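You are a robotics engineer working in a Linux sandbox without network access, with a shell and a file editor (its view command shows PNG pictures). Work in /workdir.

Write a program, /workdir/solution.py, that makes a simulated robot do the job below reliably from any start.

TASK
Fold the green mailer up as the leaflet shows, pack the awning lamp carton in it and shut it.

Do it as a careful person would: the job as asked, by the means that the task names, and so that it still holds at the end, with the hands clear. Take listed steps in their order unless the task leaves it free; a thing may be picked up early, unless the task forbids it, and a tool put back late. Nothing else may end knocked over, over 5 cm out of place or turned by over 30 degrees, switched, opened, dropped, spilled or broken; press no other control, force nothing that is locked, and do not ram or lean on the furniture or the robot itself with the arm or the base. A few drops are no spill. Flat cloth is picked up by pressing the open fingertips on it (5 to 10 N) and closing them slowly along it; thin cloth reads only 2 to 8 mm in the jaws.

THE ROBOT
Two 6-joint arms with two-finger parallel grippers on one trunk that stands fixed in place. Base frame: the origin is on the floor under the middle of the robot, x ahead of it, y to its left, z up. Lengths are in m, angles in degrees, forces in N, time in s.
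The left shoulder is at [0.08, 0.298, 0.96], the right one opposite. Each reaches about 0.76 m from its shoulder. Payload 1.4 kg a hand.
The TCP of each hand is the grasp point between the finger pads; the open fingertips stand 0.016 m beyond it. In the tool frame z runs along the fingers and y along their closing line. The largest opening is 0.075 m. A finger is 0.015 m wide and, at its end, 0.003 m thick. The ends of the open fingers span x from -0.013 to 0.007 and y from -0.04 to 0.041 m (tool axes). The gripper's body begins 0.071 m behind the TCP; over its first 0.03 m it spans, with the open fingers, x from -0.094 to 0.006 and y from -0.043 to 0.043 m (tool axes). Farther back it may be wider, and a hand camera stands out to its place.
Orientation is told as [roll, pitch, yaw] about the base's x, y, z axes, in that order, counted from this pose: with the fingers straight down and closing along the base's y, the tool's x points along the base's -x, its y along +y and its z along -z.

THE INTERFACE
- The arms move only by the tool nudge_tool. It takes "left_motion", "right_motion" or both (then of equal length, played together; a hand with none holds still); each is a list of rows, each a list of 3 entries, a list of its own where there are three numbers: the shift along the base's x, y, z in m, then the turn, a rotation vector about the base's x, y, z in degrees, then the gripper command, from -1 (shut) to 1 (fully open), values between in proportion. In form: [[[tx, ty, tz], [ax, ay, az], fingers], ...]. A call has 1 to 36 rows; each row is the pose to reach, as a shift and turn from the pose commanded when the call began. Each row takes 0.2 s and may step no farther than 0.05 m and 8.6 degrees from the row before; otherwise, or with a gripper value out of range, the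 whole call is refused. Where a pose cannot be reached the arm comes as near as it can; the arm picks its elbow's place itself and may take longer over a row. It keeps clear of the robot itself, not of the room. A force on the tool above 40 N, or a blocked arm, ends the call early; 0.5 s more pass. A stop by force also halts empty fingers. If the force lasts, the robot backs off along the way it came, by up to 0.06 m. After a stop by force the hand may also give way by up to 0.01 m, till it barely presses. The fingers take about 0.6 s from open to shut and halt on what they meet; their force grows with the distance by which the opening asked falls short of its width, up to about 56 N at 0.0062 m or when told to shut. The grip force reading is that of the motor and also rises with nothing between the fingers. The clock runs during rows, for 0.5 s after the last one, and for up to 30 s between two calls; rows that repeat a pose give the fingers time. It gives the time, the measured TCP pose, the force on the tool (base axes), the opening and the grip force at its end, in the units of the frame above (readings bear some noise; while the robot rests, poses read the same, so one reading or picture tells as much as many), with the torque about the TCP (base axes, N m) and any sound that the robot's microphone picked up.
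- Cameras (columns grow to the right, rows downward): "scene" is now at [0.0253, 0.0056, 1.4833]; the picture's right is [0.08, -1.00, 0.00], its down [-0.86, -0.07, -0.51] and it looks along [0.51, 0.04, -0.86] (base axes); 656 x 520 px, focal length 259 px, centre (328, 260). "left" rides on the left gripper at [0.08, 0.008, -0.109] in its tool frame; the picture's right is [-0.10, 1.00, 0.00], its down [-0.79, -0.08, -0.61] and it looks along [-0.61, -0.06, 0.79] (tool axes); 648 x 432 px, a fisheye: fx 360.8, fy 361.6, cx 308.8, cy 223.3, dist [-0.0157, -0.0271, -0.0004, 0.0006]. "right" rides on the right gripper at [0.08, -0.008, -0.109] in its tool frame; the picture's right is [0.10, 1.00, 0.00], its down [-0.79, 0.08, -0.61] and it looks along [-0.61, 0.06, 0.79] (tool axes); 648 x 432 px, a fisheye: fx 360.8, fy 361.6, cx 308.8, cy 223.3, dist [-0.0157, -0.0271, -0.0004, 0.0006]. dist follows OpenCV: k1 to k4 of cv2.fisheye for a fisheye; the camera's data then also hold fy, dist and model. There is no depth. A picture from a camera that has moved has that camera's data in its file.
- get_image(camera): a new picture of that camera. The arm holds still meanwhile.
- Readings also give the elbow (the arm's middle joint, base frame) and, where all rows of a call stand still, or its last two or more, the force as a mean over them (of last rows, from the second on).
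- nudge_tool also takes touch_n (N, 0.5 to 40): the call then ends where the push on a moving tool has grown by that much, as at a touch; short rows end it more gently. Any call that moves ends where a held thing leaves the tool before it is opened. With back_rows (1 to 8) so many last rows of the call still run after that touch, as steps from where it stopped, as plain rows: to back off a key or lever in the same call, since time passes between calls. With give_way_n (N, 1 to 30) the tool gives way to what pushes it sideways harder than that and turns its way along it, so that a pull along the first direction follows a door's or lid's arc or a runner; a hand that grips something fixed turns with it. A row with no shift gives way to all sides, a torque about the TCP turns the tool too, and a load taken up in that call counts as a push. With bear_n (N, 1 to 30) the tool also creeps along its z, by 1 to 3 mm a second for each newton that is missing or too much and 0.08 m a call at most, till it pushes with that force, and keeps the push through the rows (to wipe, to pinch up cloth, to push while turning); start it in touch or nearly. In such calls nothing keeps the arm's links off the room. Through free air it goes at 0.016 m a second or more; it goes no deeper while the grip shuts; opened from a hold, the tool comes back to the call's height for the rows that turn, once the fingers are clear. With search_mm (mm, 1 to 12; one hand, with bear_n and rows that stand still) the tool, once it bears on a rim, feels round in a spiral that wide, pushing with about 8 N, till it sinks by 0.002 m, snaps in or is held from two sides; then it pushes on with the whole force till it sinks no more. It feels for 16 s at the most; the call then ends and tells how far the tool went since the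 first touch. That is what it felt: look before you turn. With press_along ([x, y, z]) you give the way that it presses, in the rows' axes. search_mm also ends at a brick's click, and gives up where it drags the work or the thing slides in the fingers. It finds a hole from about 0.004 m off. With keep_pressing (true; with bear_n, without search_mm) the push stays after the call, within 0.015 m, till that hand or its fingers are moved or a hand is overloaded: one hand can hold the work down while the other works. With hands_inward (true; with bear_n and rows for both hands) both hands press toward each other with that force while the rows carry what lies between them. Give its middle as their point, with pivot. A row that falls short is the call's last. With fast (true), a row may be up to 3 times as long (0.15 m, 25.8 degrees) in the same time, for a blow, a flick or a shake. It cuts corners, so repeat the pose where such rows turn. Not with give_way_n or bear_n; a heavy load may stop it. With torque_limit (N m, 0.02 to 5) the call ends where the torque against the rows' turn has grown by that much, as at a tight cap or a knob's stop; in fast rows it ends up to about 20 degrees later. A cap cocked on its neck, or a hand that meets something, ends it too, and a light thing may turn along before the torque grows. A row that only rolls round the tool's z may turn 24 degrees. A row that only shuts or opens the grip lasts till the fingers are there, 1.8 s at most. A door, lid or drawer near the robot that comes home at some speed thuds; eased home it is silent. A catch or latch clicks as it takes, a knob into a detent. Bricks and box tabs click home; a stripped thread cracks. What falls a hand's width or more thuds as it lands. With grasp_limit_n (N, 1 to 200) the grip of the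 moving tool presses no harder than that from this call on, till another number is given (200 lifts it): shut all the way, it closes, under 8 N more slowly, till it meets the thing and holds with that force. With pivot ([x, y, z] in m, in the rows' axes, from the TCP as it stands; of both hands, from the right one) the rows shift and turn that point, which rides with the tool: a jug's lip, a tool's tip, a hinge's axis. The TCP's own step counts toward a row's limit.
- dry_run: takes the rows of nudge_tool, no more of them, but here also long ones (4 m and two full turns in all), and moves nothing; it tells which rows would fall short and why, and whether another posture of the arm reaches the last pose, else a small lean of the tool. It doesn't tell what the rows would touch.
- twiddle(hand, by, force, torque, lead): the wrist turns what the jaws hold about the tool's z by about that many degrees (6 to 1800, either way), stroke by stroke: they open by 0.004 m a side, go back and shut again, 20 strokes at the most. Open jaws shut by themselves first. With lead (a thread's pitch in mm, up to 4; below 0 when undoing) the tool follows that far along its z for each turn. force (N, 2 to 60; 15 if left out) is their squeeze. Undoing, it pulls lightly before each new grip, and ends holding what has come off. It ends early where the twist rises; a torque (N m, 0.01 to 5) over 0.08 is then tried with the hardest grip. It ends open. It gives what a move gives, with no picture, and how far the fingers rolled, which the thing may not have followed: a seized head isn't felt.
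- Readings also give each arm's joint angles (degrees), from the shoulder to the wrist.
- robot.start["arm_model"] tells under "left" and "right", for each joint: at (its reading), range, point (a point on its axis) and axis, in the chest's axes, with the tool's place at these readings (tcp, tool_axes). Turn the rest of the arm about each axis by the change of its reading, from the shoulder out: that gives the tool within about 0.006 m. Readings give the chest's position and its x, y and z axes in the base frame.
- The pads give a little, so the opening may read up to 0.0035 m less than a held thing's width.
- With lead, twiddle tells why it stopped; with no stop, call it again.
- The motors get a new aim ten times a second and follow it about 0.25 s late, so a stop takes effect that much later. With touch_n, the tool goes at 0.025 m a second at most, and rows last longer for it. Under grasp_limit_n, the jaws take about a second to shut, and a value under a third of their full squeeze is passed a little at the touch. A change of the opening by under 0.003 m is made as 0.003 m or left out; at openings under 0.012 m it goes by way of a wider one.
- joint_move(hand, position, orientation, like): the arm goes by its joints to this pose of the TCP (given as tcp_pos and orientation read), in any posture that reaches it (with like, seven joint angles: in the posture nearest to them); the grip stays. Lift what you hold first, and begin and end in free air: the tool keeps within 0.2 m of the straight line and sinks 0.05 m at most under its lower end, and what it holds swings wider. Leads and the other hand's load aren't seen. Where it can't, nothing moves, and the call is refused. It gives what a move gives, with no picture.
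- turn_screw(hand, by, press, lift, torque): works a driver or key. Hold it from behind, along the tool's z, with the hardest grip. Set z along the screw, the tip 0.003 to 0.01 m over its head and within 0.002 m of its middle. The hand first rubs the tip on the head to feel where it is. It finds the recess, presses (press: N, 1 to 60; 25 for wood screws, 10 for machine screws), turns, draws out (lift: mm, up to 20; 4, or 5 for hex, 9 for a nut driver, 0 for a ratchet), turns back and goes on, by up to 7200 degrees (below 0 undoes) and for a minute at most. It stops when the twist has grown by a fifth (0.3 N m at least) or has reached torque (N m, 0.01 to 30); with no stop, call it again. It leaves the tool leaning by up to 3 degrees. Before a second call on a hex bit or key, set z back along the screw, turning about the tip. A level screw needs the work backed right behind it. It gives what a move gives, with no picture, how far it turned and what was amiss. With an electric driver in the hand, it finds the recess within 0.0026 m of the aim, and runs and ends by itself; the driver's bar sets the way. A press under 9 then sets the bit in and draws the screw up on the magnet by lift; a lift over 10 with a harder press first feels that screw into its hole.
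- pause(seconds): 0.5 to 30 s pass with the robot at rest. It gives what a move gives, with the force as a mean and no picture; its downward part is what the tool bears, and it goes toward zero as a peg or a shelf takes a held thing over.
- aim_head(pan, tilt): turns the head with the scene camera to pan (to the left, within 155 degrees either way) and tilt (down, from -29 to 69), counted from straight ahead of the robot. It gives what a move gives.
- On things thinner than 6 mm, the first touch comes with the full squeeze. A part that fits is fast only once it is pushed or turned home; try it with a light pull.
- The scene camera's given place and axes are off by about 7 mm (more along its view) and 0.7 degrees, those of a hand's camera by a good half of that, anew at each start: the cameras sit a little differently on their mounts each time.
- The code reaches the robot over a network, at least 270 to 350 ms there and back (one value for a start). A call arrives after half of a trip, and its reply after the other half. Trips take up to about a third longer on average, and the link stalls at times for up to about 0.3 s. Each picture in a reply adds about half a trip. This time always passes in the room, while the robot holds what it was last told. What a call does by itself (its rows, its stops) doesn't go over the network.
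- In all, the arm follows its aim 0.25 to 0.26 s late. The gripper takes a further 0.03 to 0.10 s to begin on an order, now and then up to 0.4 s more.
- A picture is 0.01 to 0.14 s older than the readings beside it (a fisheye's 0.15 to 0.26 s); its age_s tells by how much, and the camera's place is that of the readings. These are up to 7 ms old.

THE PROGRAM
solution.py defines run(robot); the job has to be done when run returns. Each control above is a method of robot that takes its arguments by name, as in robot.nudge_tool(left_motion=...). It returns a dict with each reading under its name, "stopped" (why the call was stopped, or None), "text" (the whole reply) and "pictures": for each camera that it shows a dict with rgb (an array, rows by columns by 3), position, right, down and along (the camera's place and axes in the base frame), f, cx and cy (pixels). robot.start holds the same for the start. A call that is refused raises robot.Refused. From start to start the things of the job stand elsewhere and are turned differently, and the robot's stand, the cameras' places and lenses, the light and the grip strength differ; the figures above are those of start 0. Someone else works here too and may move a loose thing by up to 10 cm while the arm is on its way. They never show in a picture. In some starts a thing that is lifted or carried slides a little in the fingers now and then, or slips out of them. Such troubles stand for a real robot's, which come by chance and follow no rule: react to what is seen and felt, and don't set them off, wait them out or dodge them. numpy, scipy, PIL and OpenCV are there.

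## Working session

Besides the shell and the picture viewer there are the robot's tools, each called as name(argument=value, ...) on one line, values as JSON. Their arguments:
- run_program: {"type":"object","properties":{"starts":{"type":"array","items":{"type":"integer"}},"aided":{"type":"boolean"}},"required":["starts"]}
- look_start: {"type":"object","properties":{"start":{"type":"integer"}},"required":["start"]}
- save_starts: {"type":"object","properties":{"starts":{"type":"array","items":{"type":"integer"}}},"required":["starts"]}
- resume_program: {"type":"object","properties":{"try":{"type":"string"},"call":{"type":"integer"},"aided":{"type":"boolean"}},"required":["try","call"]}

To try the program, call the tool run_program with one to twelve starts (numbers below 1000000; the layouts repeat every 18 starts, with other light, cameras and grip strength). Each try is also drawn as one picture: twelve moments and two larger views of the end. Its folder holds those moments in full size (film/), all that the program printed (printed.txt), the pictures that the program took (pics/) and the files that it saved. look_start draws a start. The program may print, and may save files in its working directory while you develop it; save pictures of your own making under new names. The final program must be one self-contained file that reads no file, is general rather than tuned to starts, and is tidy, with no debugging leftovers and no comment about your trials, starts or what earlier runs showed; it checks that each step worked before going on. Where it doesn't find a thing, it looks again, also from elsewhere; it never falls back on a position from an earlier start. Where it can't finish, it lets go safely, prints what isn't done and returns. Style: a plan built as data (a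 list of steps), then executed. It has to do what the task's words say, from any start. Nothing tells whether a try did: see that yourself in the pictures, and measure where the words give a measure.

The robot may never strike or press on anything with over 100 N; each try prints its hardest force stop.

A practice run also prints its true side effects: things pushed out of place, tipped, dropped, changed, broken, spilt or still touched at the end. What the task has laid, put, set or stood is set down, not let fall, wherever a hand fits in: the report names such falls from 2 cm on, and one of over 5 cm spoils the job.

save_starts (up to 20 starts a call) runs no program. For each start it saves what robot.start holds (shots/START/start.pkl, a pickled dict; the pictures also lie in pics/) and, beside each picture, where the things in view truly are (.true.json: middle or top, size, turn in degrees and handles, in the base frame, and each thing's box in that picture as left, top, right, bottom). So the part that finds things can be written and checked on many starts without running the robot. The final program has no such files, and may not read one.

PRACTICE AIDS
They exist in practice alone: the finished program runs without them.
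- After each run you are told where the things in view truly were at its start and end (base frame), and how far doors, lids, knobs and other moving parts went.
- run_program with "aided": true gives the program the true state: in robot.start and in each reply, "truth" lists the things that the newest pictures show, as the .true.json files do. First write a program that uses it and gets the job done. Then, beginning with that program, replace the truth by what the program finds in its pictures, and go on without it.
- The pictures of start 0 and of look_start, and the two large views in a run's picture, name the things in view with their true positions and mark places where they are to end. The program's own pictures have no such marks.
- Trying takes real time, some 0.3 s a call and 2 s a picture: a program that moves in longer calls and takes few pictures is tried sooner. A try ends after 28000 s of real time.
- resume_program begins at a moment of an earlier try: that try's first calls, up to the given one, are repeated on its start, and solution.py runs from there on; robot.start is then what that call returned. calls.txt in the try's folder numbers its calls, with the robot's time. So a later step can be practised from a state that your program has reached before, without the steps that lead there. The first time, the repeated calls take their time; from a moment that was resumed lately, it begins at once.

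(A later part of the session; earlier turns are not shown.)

```bash
cd /workdir && cat src/model.py && cat src/motion.py
```

```text
# The mailer's frame: origin on the table under the middle of its floor, u to the right, v toward the lid, z up.
CARD = 0.003
HALF_U, HALF_V, WALL = 0.1083, 0.0665, 0.063
EAR_U, WING_U, TOP_U, INNER_U, END_U = 0.105, 0.0965, 0.1713, 0.1782, 0.2392
LID_V, FLAP_V, END_V = 0.1294, 0.2591, 0.3153


def both_halves(points):
    return points + [(-u, v) for u, v in points[::-1]]


def make_panels():
    """name: (parent, point on the crease, direction of the crease, outline in the flat blank)"""
    panels = {
        "floor": (None, (0, 0), (1, 0), both_halves([(HALF_U, -HALF_V), (HALF_U, HALF_V)])),
        "front": ("floor", (0, -HALF_V), (-1, 0), both_halves(
            [(0.003, -0.119), (0.008, -0.1225), (0.0108, -LID_V), (EAR_U, -LID_V), (EAR_U, -HALF_V)])),
        "back": ("floor", (0, HALF_V), (1, 0), both_halves([(EAR_U, HALF_V), (EAR_U, LID_V)])),
        "lid": ("back", (0, LID_V), (1, 0), both_halves([(WING_U, LID_V), (WING_U, FLAP_V)])),
        "flap": ("lid", (0, FLAP_V), (1, 0), both_halves(
            [(0.0925, FLAP_V), (0.0918, 0.299), (0.0888, 0.3065), (0.083, 0.3122), (0.075, END_V)])),
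    }
    ear = [(EAR_U, 0.0695), (0.162, 0.0695), (0.1674, 0.0745), (0.1674, 0.1118), (0.145, 0.1243), (EAR_U, 0.1272)]
    wing = [(WING_U, 0.133), (0.106, 0.1343), (0.1175, 0.1408), (0.131, 0.155), (0.141, 0.170), (0.1507, 0.188),
            (0.1507, 0.233), (WING_U, 0.2527)]
    for side, s in MIRROR.items():
        def add(name, parent, crease, outline):
            panels[f"{side} {name}"] = (parent, (s * crease, 0), (0, -s), [(s * u, v) for u, v in outline])
        add("front ear", "front", EAR_U, [(u, -v) for u, v in ear])
        add("back ear", "back", EAR_U, ear)
        add("outer", "floor", HALF_U, [(HALF_U, -HALF_V), (TOP_U, -HALF_V), (TOP_U, HALF_V), (HALF_U, HALF_V)])
        add("top", f"{side} outer", TOP_U, [(TOP_U, -0.0635), (INNER_U, -0.0635), (INNER_U, 0.0635), (TOP_U, 0.0635)])
        add("inner", f"{side} top", INNER_U, [(INNER_U, -0.0632), (END_U, -0.0602), (END_U, 0.0602), (INNER_U, 0.0632)])
        add("wing", "lid", WING_U, wing)
    return panels


PANELS = make_panels()


def fold(angles):
    """Where each panel of the flat blank gets to, for crease angles in degrees."""
    placed = {"floor": np.eye(4)}
    for name, (parent, point, axis, _) in PANELS.items():
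        if parent:
            R, pivot = turn(vec(*axis, 0) * np.radians(angles.get(name, 0.0))), vec(*point, CARD / 2)
            placed[name] = placed[parent] @ pose(R, pivot - R @ pivot)
    return placed


def trace_outline(outline, step=0.005):
    """Points along an outline with the outward direction at each, and the closed outline in short pieces."""
    corners = np.array(outline, float)
    following = np.roll(corners, -1, 0)
    sense = np.sign(np.sum(corners[:, 0] * following[:, 1] - corners[:, 1] * following[:, 0]))
    points, outward, ring = [], [], []
    for a, b in zip(corners, following):
        n, d = max(1, round(np.linalg.norm(b - a) / step)), unit(b - a)
        points += [a + (b - a) * (i + 0.5) / n for i in range(n)]
        outward += [sense * vec(d[1], -d[0])] * n
        ring += [a + (b - a) * i / n for i in range(0, n, 3)]
    return [np.column_stack([x, np.full(len(x), z)]) for x, z in ((points, CARD / 2), (outward, 0), (ring, CARD / 2))]


OUTLINES = {name: trace_outline(panel[3]) for name, panel in PANELS.items()}


UP, RIGHT, AWAY = vec(0, 0, 1), vec(1, 0, 0), vec(0, 1, 0)
OPEN, TIP = 0.075, 0.0155
FAST, STEADY, GENTLE = 0.047, 0.015, 0.004
JOINT_FRICTION = np.radians([0.4, 0.88, 0.95, 1.05, 0.95, 1.0])
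JOINT_STIFFNESS = vec(75, 75, 75, 13, 13, 10)


class Way:
    """A point on a hand's way: the tool's pose, the opening, the force and moment with which the fingertips push,
    and the longest row by which it is approached."""

    def __init__(self, T, opening, push=(0, 0, 0), twist=(0, 0, 0), pace=FAST):
        self.T, self.opening, self.push, self.twist, self.pace = T, opening, vec(*push), vec(*twist), pace

    def carried(self, M):
        return self.but(T=M @ self.T, push=M[:3, :3] @ self.push, twist=M[:3, :3] @ self.twist)

    def but(self, shift=(0, 0, 0), **changes):
        return Way(**{**vars(self), "T": pose(p=shift) @ self.T, **changes})

    def toward(self, other, t):
        return Way(blend(self.T, other.T, t), other.opening if other.opening == 0 else
                   (1 - t) * self.opening + t * other.opening,
                   (1 - t) * self.push + t * other.push, (1 - t) * self.twist + t * other.twist)


def way(tip, R, opening, finger=None, **more):
    """The fingertips' middle at `tip`, or the inner edge of the end of the finger that lies toward `finger`."""
    across = 0 if finger is None else np.sign(R[:, 1] @ finger) * opening / 2
    return Way(pose(R, tip - R @ vec(0, across, TIP)), opening, **more)


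def leaning(toward, degrees, camera):
    """Tool axes with the wrist leaning from the vertical toward a level direction."""
    a = np.radians(degrees)
    return aim(-np.sin(a) * unit(toward) - np.cos(a) * UP, camera)


def about(point, axis, degrees):
    R = turn(unit(axis) * np.radians(degrees))
    return pose(R, point - R @ point)


class Arm:
    """One arm: what it was told, what it reads, and how its true joint angles differ from those."""

    def __init__(self, side, reply):
        self.side, self.out = side, MIRROR[side] * RIGHT
        self.offset = np.zeros(6)
        self.note(reply)
        self.asked = self.opening
        self.restart(reply)

    def note(self, reply):
        self.joints = solve(self.side, read_pose(reply, self.side))[0]
        self.opening, self.squeeze = reply[self.side + "_opening"], reply[self.side + "_gripper_force"]

    def restart(self, reply):
        self.command, self.want = read_pose(reply, self.side), self.joints
        self.lead, self.push, self.twist = np.zeros(6), np.zeros(3), np.zeros(3)

    def measured(self):
        return forward(self.side, self.joints + self.offset)

    def wanted(self):
        return Way(forward(self.side, self.want + self.offset), self.asked, self.push, self.twist)

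    def command_for(self, goal):
        """The pose to command so that the soft joints, against their friction, bring the tool to the goal."""
        q = np.clip(solve(self.side, goal.T)[0] - self.offset, JOINT_LOW, JOINT_HIGH)
        self.lead = np.clip(self.lead + (q - self.want) / np.radians(0.25), -1, 1)
        self.want, self.asked, self.push, self.twist = q, goal.opening, goal.push, goal.twist
        wrench = np.r_[goal.push, goal.twist + np.cross(TIP * goal.T[:3, 2], goal.push)]
        q = q + JOINT_FRICTION * self.lead + jacobian(self.side, q).T @ wrench / JOINT_STIFFNESS
        return forward(self.side, np.clip(q, JOINT_LOW, JOINT_HIGH))


class Rig:
    """The robot's two arms."""

    def __init__(self, robot):
        self.robot, self.reply = robot, robot.start
        self.arms = {side: Arm(side, robot.start) for side in SIDES}

    def note(self, reply):
        self.reply = reply
        for arm in self.arms.values():
            arm.note(reply)
            if reply["stopped"]:
                arm.restart(reply)

    def other(self, arm):
        return self.arms["left" if arm.side == "right" else "right"]

    def move(self, ways, grip=None):
        """Takes each arm through its list of ways, given in the base frame; tells whether it got through unstopped."""
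        count = max(map(len, ways.values()))
        ways = {arm: [arm.wanted()] + path + path[-1:] * (count - len(path)) for arm, path in ways.items()}
        rows = {arm: [] for arm in ways}
        last = {arm: arm.command for arm in ways}

        def parts(pairs, length, angle):
            return max(int(max(d / length, np.degrees(a) / angle)) + 1 for d, a in (gap(A, B) for A, B in pairs))

        for k in range(count):
            n = parts([(path[k].T, path[k + 1].T) for path in ways.values()], min(p[k + 1].pace for p in ways.values()), 8)
            for i in range(n):
                goals = {arm: arm.command_for(path[k].toward(path[k + 1], (i + 1) / n)) for arm, path in ways.items()}
                m = parts([(last[arm], goals[arm]) for arm in ways], 0.049, 8.4)
                for arm in ways:
                    rows[arm] += [(blend(last[arm], goals[arm], (j + 1) / m), arm.asked) for j in range(m)]
                last = goals
        for k in range(0, max(map(len, rows.values())), 36):
            motions = {"grasp_limit_n": grip} if grip else {}
            for arm in ways:
                C, arm.command = arm.command, rows[arm][k:k + 36][-1][0]
                motions[arm.side + "_motion"] = [
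                    [(T[:3, 3] - C[:3, 3]).tolist(), np.degrees(rotvec(T[:3, :3] @ C[:3, :3].T)).tolist(),
                     float(np.clip(2 * opening / OPEN - 1, -1, 1))] for T, opening in rows[arm][k:k + 36]]
            self.note(self.robot.nudge_tool(**motions))
            if self.reply["stopped"]:
                return False
        return True
```

```bash
cd /workdir && cat exp/job.py && cat exp/steps.py
```

```text
import pickle
np.set_printoptions(precision=4, suppress=True, linewidth=170)
_out=open('log.txt','w')
def print(*a): _out.write(' '.join(map(str,a))+'\n'); _out.flush()
SIM=globals().get('SIM')
GRID=[vec(0,0,0,a,b,c)*np.pi/180 for a in sorted(np.arange(-7.5,7.6,1.5),key=abs) for b in sorted(np.arange(-7.5,7.6,1.5),key=abs) for c in (0,-4,4)]
SHORT={'front wall':'front','back wall':'back','lid':'lid','tuck flap':'flap'}
for _s in SIDES:
    SHORT.update({_s+' front ear':_s+' front ear',_s+' back ear':_s+' back ear',_s+' outer wall':_s+' outer',_s+' wall top':_s+' top',_s+' inner wall':_s+' inner',_s+' lid wing':_s+' wing'})
ABBR={n:''.join(w[0] for w in n.split()).upper() if ' ' in n else n for n in PANELS}
class Job(Rig):
    def __init__(self,robot):
        super().__init__(robot); self.angles={n:0.0 for n in PANELS if n!='floor'}; self.when={}; self.calls=0; self.log=[]; self.states={}; self.seen=set(); self.t0=time.time(); self.memo={}
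        self.truth(robot.start); self.box=self.true_box; self.angle=dict(self.angles)
        if not (SIM and SIM.P.get('blind')) and 'STATE' not in globals():
            for s,a in self.arms.items(): a.mount=fit_mount(View(robot.start['pictures'][s]),s,0.075)[0]
        if 'STATE' in globals():
            st=pickle.loads(STATE)
            for s in SIDES: self.arms[s].__dict__.update(st.pop(s))
            self.__dict__.update(st)
    def truth(self,r):
        for t in r.get('truth') or []:
            n=t['name'][13:]
            if t['name']=='green mailer': self.true_box=pose(rz(np.radians(t['yaw'])),[t['centre'][0],t['centre'][1],0.74]); self.tilt=(t['tilt'],round(t['centre'][2]*1e3-741.5))
            elif n in SHORT: self.angles[SHORT[n]]=t['now']; self.when[SHORT[n]]=self.calls
            elif 'carton' in t['name']: self.carton=t
    def state(self): return pickle.dumps({**{s:vars(self.arms[s]) for s in SIDES},**{k:getattr(self,k) for k in ('calls','seen','box','angle','angles','true_box','memo')}})
    def note(self,r):
        (super().note(r) if 'left_opening' in r else None); self.truth(r); self.calls+=1; self.states[self.calls]=self.state()
        extra=[l for l in r['text'].split('\n') if l.strip() and not l.startswith(('left_','right_','chest','head','time_s','stops so far','left joints','right joints'))]
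        if extra and not r.get('pictures'): print('   TEXT',self.calls,' '.join(extra)[:230])
        self.log.append(dict(call=self.calls,want={s:a.want for s,a in self.arms.items()},offset={s:a.offset for s,a in self.arms.items()},r=r,box=self.true_box,angles=dict(self.angles)))
    def go(self,arm,*ways,step=FAST,degrees=0,**kw):
        ways=[w.but(pace=min(w.pace,step)) for w in ways]
        for w in ways:
            q,room=solve(arm.side,self.box@w.T)
            if room<0 and not SIM: print('   NO ROOM',arm.side,np.degrees(q).round()); break
        return self.move({arm:[w.carried(self.box) for w in ways]},**kw)
    def now(self,arm): return arm.wanted().carried(inverse(self.box))
    def tips(self,arm):
        T=inverse(self.true_box)@(SIM.body(arm.side+'T') if SIM else arm.measured())
        return apply(T,vec(0,0,TIP))
    def show(self,tag,**kw):
        if not SIM and globals().get('PICS') and tag not in ('tilted','pinched'):
            for c in PICS: self.note(self.robot.get_image(camera=c))
        B=self.true_box
        print(f"[{self.calls}] {tag} t={self.reply['time_s']:.0f} box {B[0,3]*1e3:.0f},{B[1,3]*1e3:.0f},{np.degrees(np.arctan2(B[1,0],B[0,0])):.0f}"+(f' tilt{self.tilt}' if self.tilt[0] or abs(self.tilt[1])>1 else ''),
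              ' '.join(f"{s[0]}{(self.tips(a)*1e3).round().astype(int).tolist()}w{a.opening*1e3:.0f}".replace(' ','') for s,a in self.arms.items() if self.tips(a)[2]<0.2),
              ' '.join(f'{ABBR[k]}={v:.0f}'+'?'*(self.when.get(k,-9)<self.calls-2) for k,v in self.angles.items() if abs(v)>2.5))
        if SIM and SIM.P.get('film'): SIM.film.append((tag,SIM.shot(**{**SIM.P.get('view',{}),**kw})))
    def look(self,arm):
        s=arm.side
        if SIM and SIM.P.get('blind'):
            self.note(self.robot.pause(seconds=0.2)); self.box=self.true_box; self.angle=dict(self.angles); e=SIM.P.get('err',0)
            arm.offset=solve(s,pose(p=SIM.rng.normal(0,e,3))@SIM.body(s+'T'))[0]-arm.joints; return
        r=self.robot.get_image(camera=s); self.note(r); V=View(r['pictures'][s]); self.box=self.true_box; self.angle=dict(self.angles)
        first=s not in self.seen; self.seen.add(s); q=arm.joints; M=arm.mount; dq0=arm.offset; C0=inverse(arm.measured()@M)@self.box; x0=np.zeros(6)
        if first:
            k=best_overlap(V,[nudged(x)@C0 for x in GRID],fold(self.angle))
            F=Fit([(V,lambda x:nudged(x)@C0)],lambda x:self.angle,[0.015]*3+[0.07]*3,GRID[k],reaches=(24,16,10,6))
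            x0=solve(s,self.box@inverse(nudged(F.x)@C0)@inverse(M))[0]-q-dq0
        F=Fit([(V,lambda x:inverse(forward(s,q+dq0+x)@M)@self.box)],lambda x:self.angle,np.radians([1,1,1,2,2,2])*(3 if first else 0.6),x0,reaches=(20,12,6,3))
        before=arm.measured()
        if F.count>30: arm.offset=dq0+F.x
        print('   look',s,F.count,round(F.rms,2),np.degrees(arm.offset).round(1),'moved',(self.box[:3,:3].T@(arm.measured()-before)[:3,3]*1000).round(1))
        self.states[self.calls]=self.state()
    def refresh(self): self.box=self.true_box; self.angle=dict(self.angles)
def run(robot):
    job=Job(robot)
    try: main(job)
    except Exception:
        import traceback; print(traceback.format_exc())
    if not SIM: pickle.dump(dict(log=job.log,states=job.states),open('log.pkl','wb')); print('real',round(time.time()-job.t0))
    return job


def crease(name, angles={}):
    """A panel's crease in the mailer's frame: a point on it, and its direction."""
    parent, point, axis, _ = PANELS[name]
    M = fold(angles)[parent]
    return apply(M, vec(*point, CARD / 2)), M[:3, :3] @ vec(*axis, 0)


def steps(a, b, size):
    return np.linspace(a, b, int(np.ceil(abs(b - a) / size)) + 1)[1:]


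def along(w, distance):
    return w.but(shift=distance * w.T[:3, 2])


def slack(w):
    return w.but(push=(0, 0, 0), twist=(0, 0, 0))


def place_at(x, y, yaw):
    return pose(rz(np.radians(yaw)), (x, y, 0.74))


def rim_planes(outline):
    corners = cv2.convexHull(np.float32(outline))[:, 0].astype(float)
    edges = np.roll(corners, -1, 0) - corners
    normals = edges[:, ::-1] * (1, -1) / np.linalg.norm(edges, axis=1, keepdims=True)
    return normals, np.sum(normals * corners, 1)


RIMS = {name: rim_planes(panel[3]) for name, panel in PANELS.items()}


def beside(name, points):
    """How far outside a panel's rim points of the flat blank lie; below 0 on the panel."""
    return (points[:, :2] @ RIMS[name][0].T - RIMS[name][1]).max(1)


def card_clearance(placed, points):
    """How far points lie from the nearest panel."""
    local = {name: apply(inverse(M), points) for name, M in placed.items()}
    return np.min([np.hypot(np.maximum(beside(name, p), 0), p[:, 2] - CARD / 2) for name, p in local.items()], 0) - CARD / 2


def room(job, arm, w, placed=None, whole=False):
    """How much room an arm has at a way: to its joints' limits, the robot's body, the table, the other arm and the card."""
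    q, turning = solve(arm.side, job.box @ w.T)
    centres, other = balls(arm.side, q, w.opening), job.other(arm)
    counted = whole | (BALL_SPREAD[:, 1] == 0)
    found = [turning * 0.15, body_clearance(arm.side, centres), (centres[:, 2] - BALL_RADIUS - job.box[2, 3])[counted].min(),
             arm_clearance(centres, balls(other.side, other.want + other.offset, other.opening))]
    if placed:
        found.append((card_clearance(placed, apply(inverse(job.box), centres)) - BALL_RADIUS)[counted].min())
    return min(found)


def first_with_room(job, arm, options, make, need=0.01):
    """The first option whose ways leave the arm room enough, else the one that leaves most.
    `make` gives an option's ways, each with the crease angles that have changed by then."""
    rooms = []
    for option in options:
        rooms.append(min(room(job, arm, w, fold({**job.angle, **angles})) for w, angles in make(option)))
        if rooms[-1] >= need:
            break
    if max(rooms) < need or len(rooms) > 1: print('   option', int(np.argmax(rooms)), 'of', len(options), round(max(rooms), 3))
    return options[int(np.argmax(rooms))]


def by_joints(job, arm, a, b):
    """Ways from one way to another with the tool's place going straight and the wrist's joints turning evenly."""
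    qa, qb = (solve(arm.side, job.box @ w.T)[0] for w in (a, b))
    count = int(max(gap(a.T, b.T)[0] / 0.045, np.abs(qb - qa).max() / 0.135)) + 1
    return [Way(pose(job.box[:3, :3].T @ forward(arm.side, qa + t * (qb - qa))[:3, :3], a.toward(b, t).T[:3, 3]),
                a.toward(b, t).opening) for t in np.arange(1, count + 1) / count]


def travel(job, arm, goal):
    """Takes the hand through free air, by the shortest of some detours that keeps it clear of everything."""
    here, placed = slack(job.now(arm)), fold(job.angle)

    def lifted(w, height, shift):
        return w.but(shift=UP * max(0, height - w.T[2, 3]) + shift)

    shifts = [vec(0, 0, 0), -0.05 * AWAY, 0.07 * arm.out - 0.03 * AWAY, 0.04 * AWAY]
    routes = [[here, lifted(here, h, a), lifted(goal, h, b), goal] for h in (0.08, 0.12, 0.16, 0.2, 0.25) for a in shifts for b in shifts]
    routes.sort(key=lambda r: sum(gap(a.T, b.T)[0] for a, b in zip(r, r[1:])))
    ends = [(w.T[:3, 3], room(job, arm, w, placed, True)) for w in (here, goal)]
    best, most = None, -np.inf
    for route in routes:
        path, spare = [w for a, b in zip(route, route[1:]) for w in by_joints(job, arm, a, b)], 0.0
        for w in path:
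            need = min([0.025] + [free - 0.002 + 0.15 * np.linalg.norm(w.T[:3, 3] - p) for p, free in ends])
            spare = min(spare, room(job, arm, w, placed, True) - need)
            if spare <= most:
                break
        if spare > most:
            best, most = path, spare
        if most == 0:
            break
    if most < 0 or min(f for _, f in ends) < 0.005: print('   travel spare', round(most, 3), [round(f, 3) for _, f in ends])
    job.go(arm, *best, step=0.047, degrees=8.2)


def park(job, arm):
    job.refresh()
    travel(job, arm, way(vec(0.3, -0.46 * MIRROR[arm.side], 0.95), leaning(vec(-1, 0, 0), 0, vec(-1, 0, 0)), OPEN).carried(inverse(job.box)))


def pry(job, arm, name, root, out, length, camera, slants=range(0, 41, 4)):
    """Starts a flat panel: one finger holds its root down, the other lifts its end by friction."""
    def at(r, z, lean, opening, push=(0, 0, 0)):
        a = np.radians(slant)
        return way(root + r * out + (z + 0.006 * abs(np.sin(a))) * UP, leaning(out, lean, camera) @ ry(-a), opening, -out, push=push)

    def extremes(option):
        nonlocal slant
        slant = option
        return [(at(start, z, lean, OPEN), {}) for z, lean in ((0, 2), (0.06, 2), (0.0, -40), (0.04, -40))]

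    start, slant = length + 0.004 - OPEN, 0
    slant = first_with_room(job, arm, slants, extremes)
    travel(job, arm, at(start, 0.05, 2, OPEN))
    job.look(arm)
    job.go(arm, at(start, 0.02, 2, OPEN), step=0.02)
    job.look(arm)
    down = at(start, 0.003, 2, OPEN, -14 * UP)
    job.go(arm, at(start, 0.008, 2, OPEN), slack(down), down.but(push=-5 * UP), down.but(push=-10 * UP), down, down, step=0.005)
    job.go(arm, *[down.but(opening=length - 0.002)] * 3, grip=200)
    width = arm.opening
    start += (OPEN - width) / 2
    tilted = [at(start, 0.003 + 0.0025 * np.sin(np.radians(a)), -a, width, -14 * UP).but(opening=0) for a in np.linspace(0, 40, 11)]
    job.go(arm, *tilted, grip=6)
    job.show('tilted')
    job.go(arm, at(start, 0.008, -40, width).but(opening=OPEN), at(start, 0.04, -40, width).but(opening=OPEN), at(start, 0.07, -10, OPEN), grip=200)
    job.show('pried ' + name)


def hold(job, arm, spot, postures, force=10):
    """Presses the floor down with shut fingers; a posture is (bearing of the camera from the robot's side outward, lean)."""
    def make(posture):
        a = np.radians(posture[0])
        camera = np.sin(a) * arm.out - np.cos(a) * AWAY
        return way(spot + 0.004 * UP, leaning(camera, posture[1], camera), 0)

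    w = make(first_with_room(job, arm, postures, lambda p: [(make(p), {}), (make(p).but(shift=0.08 * UP), {})]))
    travel(job, arm, w.but(shift=0.09 * UP, opening=OPEN))
    job.look(arm)
    job.go(arm, w.but(shift=0.09 * UP), w.but(shift=0.09 * UP), w.but(shift=0.016 * UP, pace=0.025), w.but(pace=GENTLE), *[w.but(push=-f * force * UP) for f in (0.1, 0.3, 0.6, 1)])
    job.show('holds')


def let_go(job, arm):
    here = job.now(arm)
    job.go(arm, here.but(push=0.5 * here.push), slack(here), slack(here).but(shift=0.03 * UP), slack(here).but(shift=0.12 * UP))


def spring(name, angle):
    """The moment with which a crease pushes back when it is first folded to an angle."""
    length = {"front": 0.21, "back": 0.21, "lid": 0.19, "flap": 0.185, "ear": 0.058, "outer": 0.133, "wing": 0.12, "inner": 0.127}
    return STIFFNESS * length[name.split()[-1]] * np.radians(angle - 0.62 * max(0, angle - 15))


STIFFNESS = 1.1
FINGER_PROFILE = np.array([(-0.07, -0.094, 0.027), (-0.055, -0.075, 0.025), (-0.033, -0.045, 0.016), (-0.0111, -0.026, 0.0073), (0.016, -0.0076, 0.0025)])
SHUT_FINGERS = np.array([(x, side * np.interp(z, *FINGER_PROFILE[:, [0, 2]].T), z - TIP) for z in np.linspace(-0.07, 0.016, 44)
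                         for x in np.linspace(np.interp(z, *FINGER_PROFILE[:, :2].T), 0.006, 9) for side in (-1, 1)])


def behind(names, angles, point, R):
    """Where the tip of shut fingers is when they touch panels from outside, as near to a point of the first as can be."""
    placed = fold(angles)
    tip, normal = apply(placed[names[0]], point), placed[names[0]][:3, 2]
    sunk = 0.0
    for name in names:
        points = apply(inverse(placed[name]), tip + SHUT_FINGERS @ R.T)
        sunk = max([sunk, *points[beside(name, points) < 0, 2]])
    return tip - sunk * normal, normal


def settle(job, arm, most=8):
    """Pushes harder or softer, by as much as the hand has stopped short of its way or gone beyond it."""
    here = job.now(arm)
    direction = job.box[:3, :3] @ unit(here.push)
    J = jacobian(arm.side, arm.joints + arm.offset)[:3]
    short = (arm.wanted().T - arm.measured())[:3, 3] @ direction
    more = np.clip(short / (direction @ (J / JOINT_STIFFNESS) @ J.T @ direction), 0, most)
    print('   settle', round(short * 1000, 1), 'mm', np.linalg.norm(here.push).round(1), '+', more.round(1), 'N')
    if short > 0.002:
        job.go(arm, *[here.but(push=here.push + t * more * unit(here.push)) for t in (0.5, 1, 1)])


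def sweep(job, arm, name, near, far, postures, to, also=(), holds=()):
    """Shut fingers get behind a panel and fold it. They touch at `near`, or toward `far` while the table is in the way."""
    job.refresh()
    pivot, axis = crease(name, job.angle)

    def at(angle, R, loaded=True):
        for t in np.linspace(0, 1, 13):
            tip, normal = behind((name, *also), {**job.angle, name: angle}, vec(*near, 0) * (1 - t) + t * vec(*far, 0), R)
            if tip[2] >= 0.005:
                break
        lever = max(np.cross(tip - pivot, normal) @ axis, 0.035)
        return way(np.maximum(tip, (-1, -1, 0.004)), R, 0, push=loaded * normal * spring(name, angle) / lever)

    start = job.angle[name]
    M = fold(job.angle)[name]
    outward = M[:3, :3] @ unit(vec(*far, 0) - vec(*near, 0))
    flat = M[2, 2] > 0.85
    aside = unit(outward * (1, 1, 0)) if flat else unit(0.6 * outward - M[:3, 2] * (1, 1, 0))
    k = first_with_room(job, arm, range(len(postures)), lambda k: [w for R in [postures[k]] for w in (
        (at(start, R).but(shift=0.018 * aside), {}), (at(start, R).but(shift=0.018 * aside + 0.05 * UP), {}),
        (at(80, R), {name: 80}), (at(to, R), {name: to}))], need=0.005)
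    R = postures[k]
    under = at(start, R, False)
    travel(job, arm, under.but(shift=0.018 * aside + 0.05 * UP))
    job.look(arm)
    path = [at(a, R) for a in steps(start, to, 7)]
    approach = [under.but(shift=a * aside + b * UP, pace=c) for a, b, c in ((0.018, 0.015, STEADY), (0.013, 0.003, GENTLE), (0, 0, 0.006))]
    job.go(arm, *approach, *path, path[-1], step=0.015)
    job.show('sweep ' + name)
    settle(job, arm)
    job.show('swept ' + name)
    for seconds in holds:
        job.go(arm, *[at(a, R, False) for a in steps(to, 50, 20)], step=0.02)
        job.show('eased')
        job.go(arm, *[at(a, R) for a in steps(50, to, 15)], path[-1], step=0.02)
        for _ in range(seconds // 30): job.note(job.robot.pause(seconds=30))
        job.show(f'held {seconds}')
    rest = 0.62 * (min(to, 130) - 15) - 10
    free = at(rest, R, False)
    job.go(arm, *[at(a, R, False) for a in steps(to, rest, 25)], along(free, -0.03).but(shift=0.01 * UP), along(free, -0.04).but(shift=0.06 * UP), step=0.02)
    job.show('left')


def slanted(R, slants):
    return [R @ ry(-np.radians(a)) for a in slants]


def on_ear(name, angles, d):
    """The point on an ear's top edge at a distance from its crease."""
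    side, end = name.split()[:2]
    return apply(fold(angles)[name], vec(MIRROR[side] * (EAR_U + d), (0.1272 - 0.07 * d) * (1 if end == "back" else -1), CARD / 2))


def raise_back(job, arm, stay):
    """The far finger pushes the back wall up by its ear's top edge; to stay, the near finger lands on the front ear."""
    job.refresh()
    name = arm.side + " back ear"
    pivot, axis = crease("back")

    def at(wall, posture, loaded=True, opening=OPEN):
        angles = {**job.angle, "back": wall}
        tip = on_ear(name, angles, 0.032)
        R = rx(np.radians(posture[1])) @ leaning(arm.out, posture[0], arm.out)
        push = unit(np.cross(axis, tip - pivot) * 0.5 / 0.068 - fold(angles)["back"][:3, 1])
        push *= loaded * (spring("back", wall) + 0.03) / (np.cross(tip - pivot, push) @ axis)
        return way(tip, R, opening, AWAY, push=push)

    start = job.angle["back"]
    posture = first_with_room(job, arm, [(a, b) for b in (0, 8, 16) for a in (10, 20, 30)], lambda p: [
        (at(start, p).but(shift=0.015 * AWAY), {}), (at(start, p).but(shift=0.015 * AWAY + 0.05 * UP), {}),
        (at(70, p), {"back": 70}), (at(90, p), {"back": 90})])
    first = at(start, posture, False)
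    clear = fold(job.angle)["back"][:3, 1] * 0.012
    travel(job, arm, first.but(shift=clear + 0.05 * UP))
    job.look(arm)
    path = [at(a, posture) for a in steps(start, 94, 6)]
    job.go(arm, first.but(shift=clear + 0.02 * UP), first.but(shift=clear), first, *path, path[-1], step=0.015)
    job.show('wall up')
    if callable(stay): stay(); stay=False
    if not stay:
        job.go(arm, *[at(a, posture, False) for a in steps(90, 30, 15)], at(30, posture, False).but(shift=0.07 * UP))
        job.show('left')
        return
    R = leaning(arm.out, posture[0], arm.out)
    middle = (on_ear(name, {**job.angle, "back": 90}, 0.032) + on_ear(arm.side + " front ear", {**job.angle, "front": 90}, 0.032)) / 2
    down = way(middle, R, 0.064, push=-12 * UP)
    job.go(arm, path[-1].but(push=path[-1].push - 3 * UP), down.but(opening=0.07, push=-8 * UP), down, down, grip=200)
    job.show('on ears')


def ear_hold(name, angles, slant, opening):
    """A hand about a back ear, its fingers slanting from the ear's length toward the wall's top."""
    M, s = fold(angles)[name], MIRROR[name.split()[0]]
    a = np.radians(slant)
    R = M[:3, :3] @ aim(vec(-s * np.cos(a), -np.sin(a), 0), vec(s * np.sin(a), -np.cos(a), 0))
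    return way(apply(M, vec(s * (EAR_U + 0.04), HALF_V + 0.03, CARD / 2)) + 0.008 * R[:, 2], R, opening)


def drag(job, arm, goal):
    job.refresh()
    name = arm.side + " back ear"
    slant = first_with_room(job, arm, range(36, -1, -4), lambda g: [(along(ear_hold(name, job.angle, g, 0.04), -d), {}) for d in (0, 0.06)])
    travel(job, arm, along(ear_hold(name, job.angle, slant, OPEN), -0.06))
    job.look(arm)
    around = ear_hold(name, job.angle, slant, 0.04)
    held = around.but(opening=0)
    job.go(arm, along(around, -0.04), around, held, held, held, step=0.02, grip=30)
    job.show('pinched')
    held = held.carried(inverse(job.box) @ goal)
    job.go(arm, held, step=0.015, degrees=4)
    job.go(arm, held.but(opening=0.04), held.but(opening=0.04), along(held, -0.06).but(opening=0.04), grip=200)
    job.refresh()
    job.show('dragged')


def roll(job, arm):
    """One finger rolls the inner wall over the ears and down while the other stays outside; then they squeeze it home."""
    job.refresh()
    outer, top, inner = (f"{arm.side} {n}" for n in ("outer", "top", "inner"))
    s, v = MIRROR[arm.side], -0.03
    a0, t0, i0 = (job.angle[n] for n in (outer, top, inner))

    def at(turned, slant, loaded=True):
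        rise = min(90.0, turned - t0 - i0)
        share = (turned - rise - t0 - i0) / (180 - t0 - i0)
        M = fold({outer: rise, top: t0 + share * (90 - t0), inner: i0 + share * (90 - i0)})[inner]
        tip = apply(M, vec(s * (INNER_U + 0.042), v, 0)) + arm.out * np.interp(turned, (90, 180), (0.0025, 0))
        lean = np.interp(turned, (165, 205), (35, 0))
        opening = 0.06 if turned < 170 else min(0.06, (HALF_U + CARD / 2 - s * tip[0]) / np.cos(np.radians(lean)))
        push = M[:3, 2] * np.interp(turned, (60, 130, 270), (0.8, 1.5, 3)) * loaded
        if turned > 180:
            push = push * (0, 0, 1) - 0.5 * UP
        return way(tip, leaning(arm.out, lean, -AWAY) @ ry(-np.radians(slant)), opening, -arm.out, push=push)

    start = a0 + t0 + i0
    slant = first_with_room(job, arm, range(6, 31, 4), lambda g: [(at(a, g), {outer: min(90, a - t0 - i0), top: 90 * (a > 170), inner: 90 * (a > 170)}) for a in (start, 170, 205, 270)])
    first = at(start, slant, False)
    travel(job, arm, first.but(shift=0.03 * arm.out + 0.01 * UP))
    job.look(arm)
    job.go(arm, first.but(shift=0.02 * arm.out), first, *[at(a, slant) for a in steps(start, 180, 7)], step=0.015, grip=20)
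    job.show('over')
    job.go(arm, *[at(a, slant) for a in steps(180, 225, 6)], step=0.015)
    job.show('half')
    job.go(arm, *[at(a, slant) for a in steps(225, 270, 6)], *[at(270, slant).but(opening=0)] * 3, step=0.015)
    job.show('squeezed')
    done = at(270, slant, False)
    done = done.but(opening=0.035)
    job.go(arm, done, done, done.but(shift=0.07 * UP), grip=200)
    job.show('rolled')


def stand_back(job, arm):
    """Pinches a back ear, turns the back wall up by it and stays there."""
    job.refresh()
    name, start = arm.side + " back ear", dict(job.angle)

    def angles(t):
        return {**start, "back": (1 - t) * start["back"] + t * 91, name: start[name] + min(1, 2 * t) * (98 - start[name])}

    slant = first_with_room(job, arm, range(56, 19, -4), lambda g: [
        (along(ear_hold(name, start, g, 0.04), -0.06), {}), (ear_hold(name, start, g, 0.04), {}), (ear_hold(name, angles(1), g, 0), angles(1))], need=0.005)
    around = ear_hold(name, start, slant, 0.036)
    travel(job, arm, along(around, -0.06))
    job.look(arm)
    held = around.but(opening=0)
    job.go(arm, along(around, -0.04), around, held, held, held, step=0.02, grip=200)
    job.show('pinched')
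    path = []
    for t in np.linspace(0, 1, 11)[1:]:
        w = ear_hold(name, angles(t), slant, 0)
        path.append(w.but(push=-8 * t * t * UP, twist=RIGHT * spring("back", angles(t)["back"]) * t))
    job.go(arm, *path, path[-1], step=0.015)
    job.show('stands')


def unpinch(job, arm):
    here = slack(job.now(arm))
    job.go(arm, here, here.but(opening=0.03), here.but(opening=0.03), along(here, -0.06).but(opening=0.03, shift=0.02 * UP), grip=200)
    job.show('let go')


def wing_hold(name, angles, slant, opening):
    """A hand about a lid wing, its fingers pointing at the lid and slanting toward the lid's far end."""
    M, s = fold(angles)[name], MIRROR[name.split()[0]]
    R = M[:3, :3] @ aim(vec(-s, 0, 0), -AWAY) @ ry(-np.radians(slant))
    return way(apply(M, vec(s * (WING_U + 0.016), 0.203, CARD / 2)), R, opening)


def crank(job, arm, to, rise=45):
    """Pinches a lid wing and folds the back wall by it, with the lid for a connecting rod."""
    job.refresh()
    name, start = arm.side + " wing", dict(job.angle)

    def angles(wall):
        t = min(1, (wall - start["back"]) / 70)
        lid = (start["back"] + start["lid"]) * (1 - t) + rise * t * (2 - t)
        return {**start, "back": wall, "lid": min(lid - wall, start["lid"]), name: start[name] + t * (90 - start[name])}

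    slant = first_with_room(job, arm, range(-12, 31, 4), lambda g: [(along(wing_hold(name, start, g, 0.04), -0.07), {}), *[
        (wing_hold(name, angles(a), g, 0.04), angles(a)) for a in (start["back"], 90, to)]], need=0.005)
    around = wing_hold(name, start, slant, 0.036)
    travel(job, arm, along(around, -0.07))
    job.look(arm)
    held = around.but(opening=0)
    job.go(arm, along(around, -0.04), around, held, held, held, step=STEADY, grip=200)
    job.show('pinched')
    last = start["back"]
    for stage in (45, 90, 130, to):
        path = [wing_hold(name, angles(a), slant, 0).but(push=vec(0, -0.5, -0.87) * 7 * np.clip((a - 30) / 90, 0, 1)) for a in steps(last, stage, 6)]
        job.go(arm, *path, path[-1], step=STEADY)
        job.show(f'cranked {stage}')
        last = stage
    settle(job, arm)
    job.show('settled')
    job.go(arm, *[wing_hold(name, angles(a), slant, 0) for a in steps(to, 0.59 * (to - 15), 12)], step=STEADY)
    job.show('eased')
    unpinch(job, arm)
```

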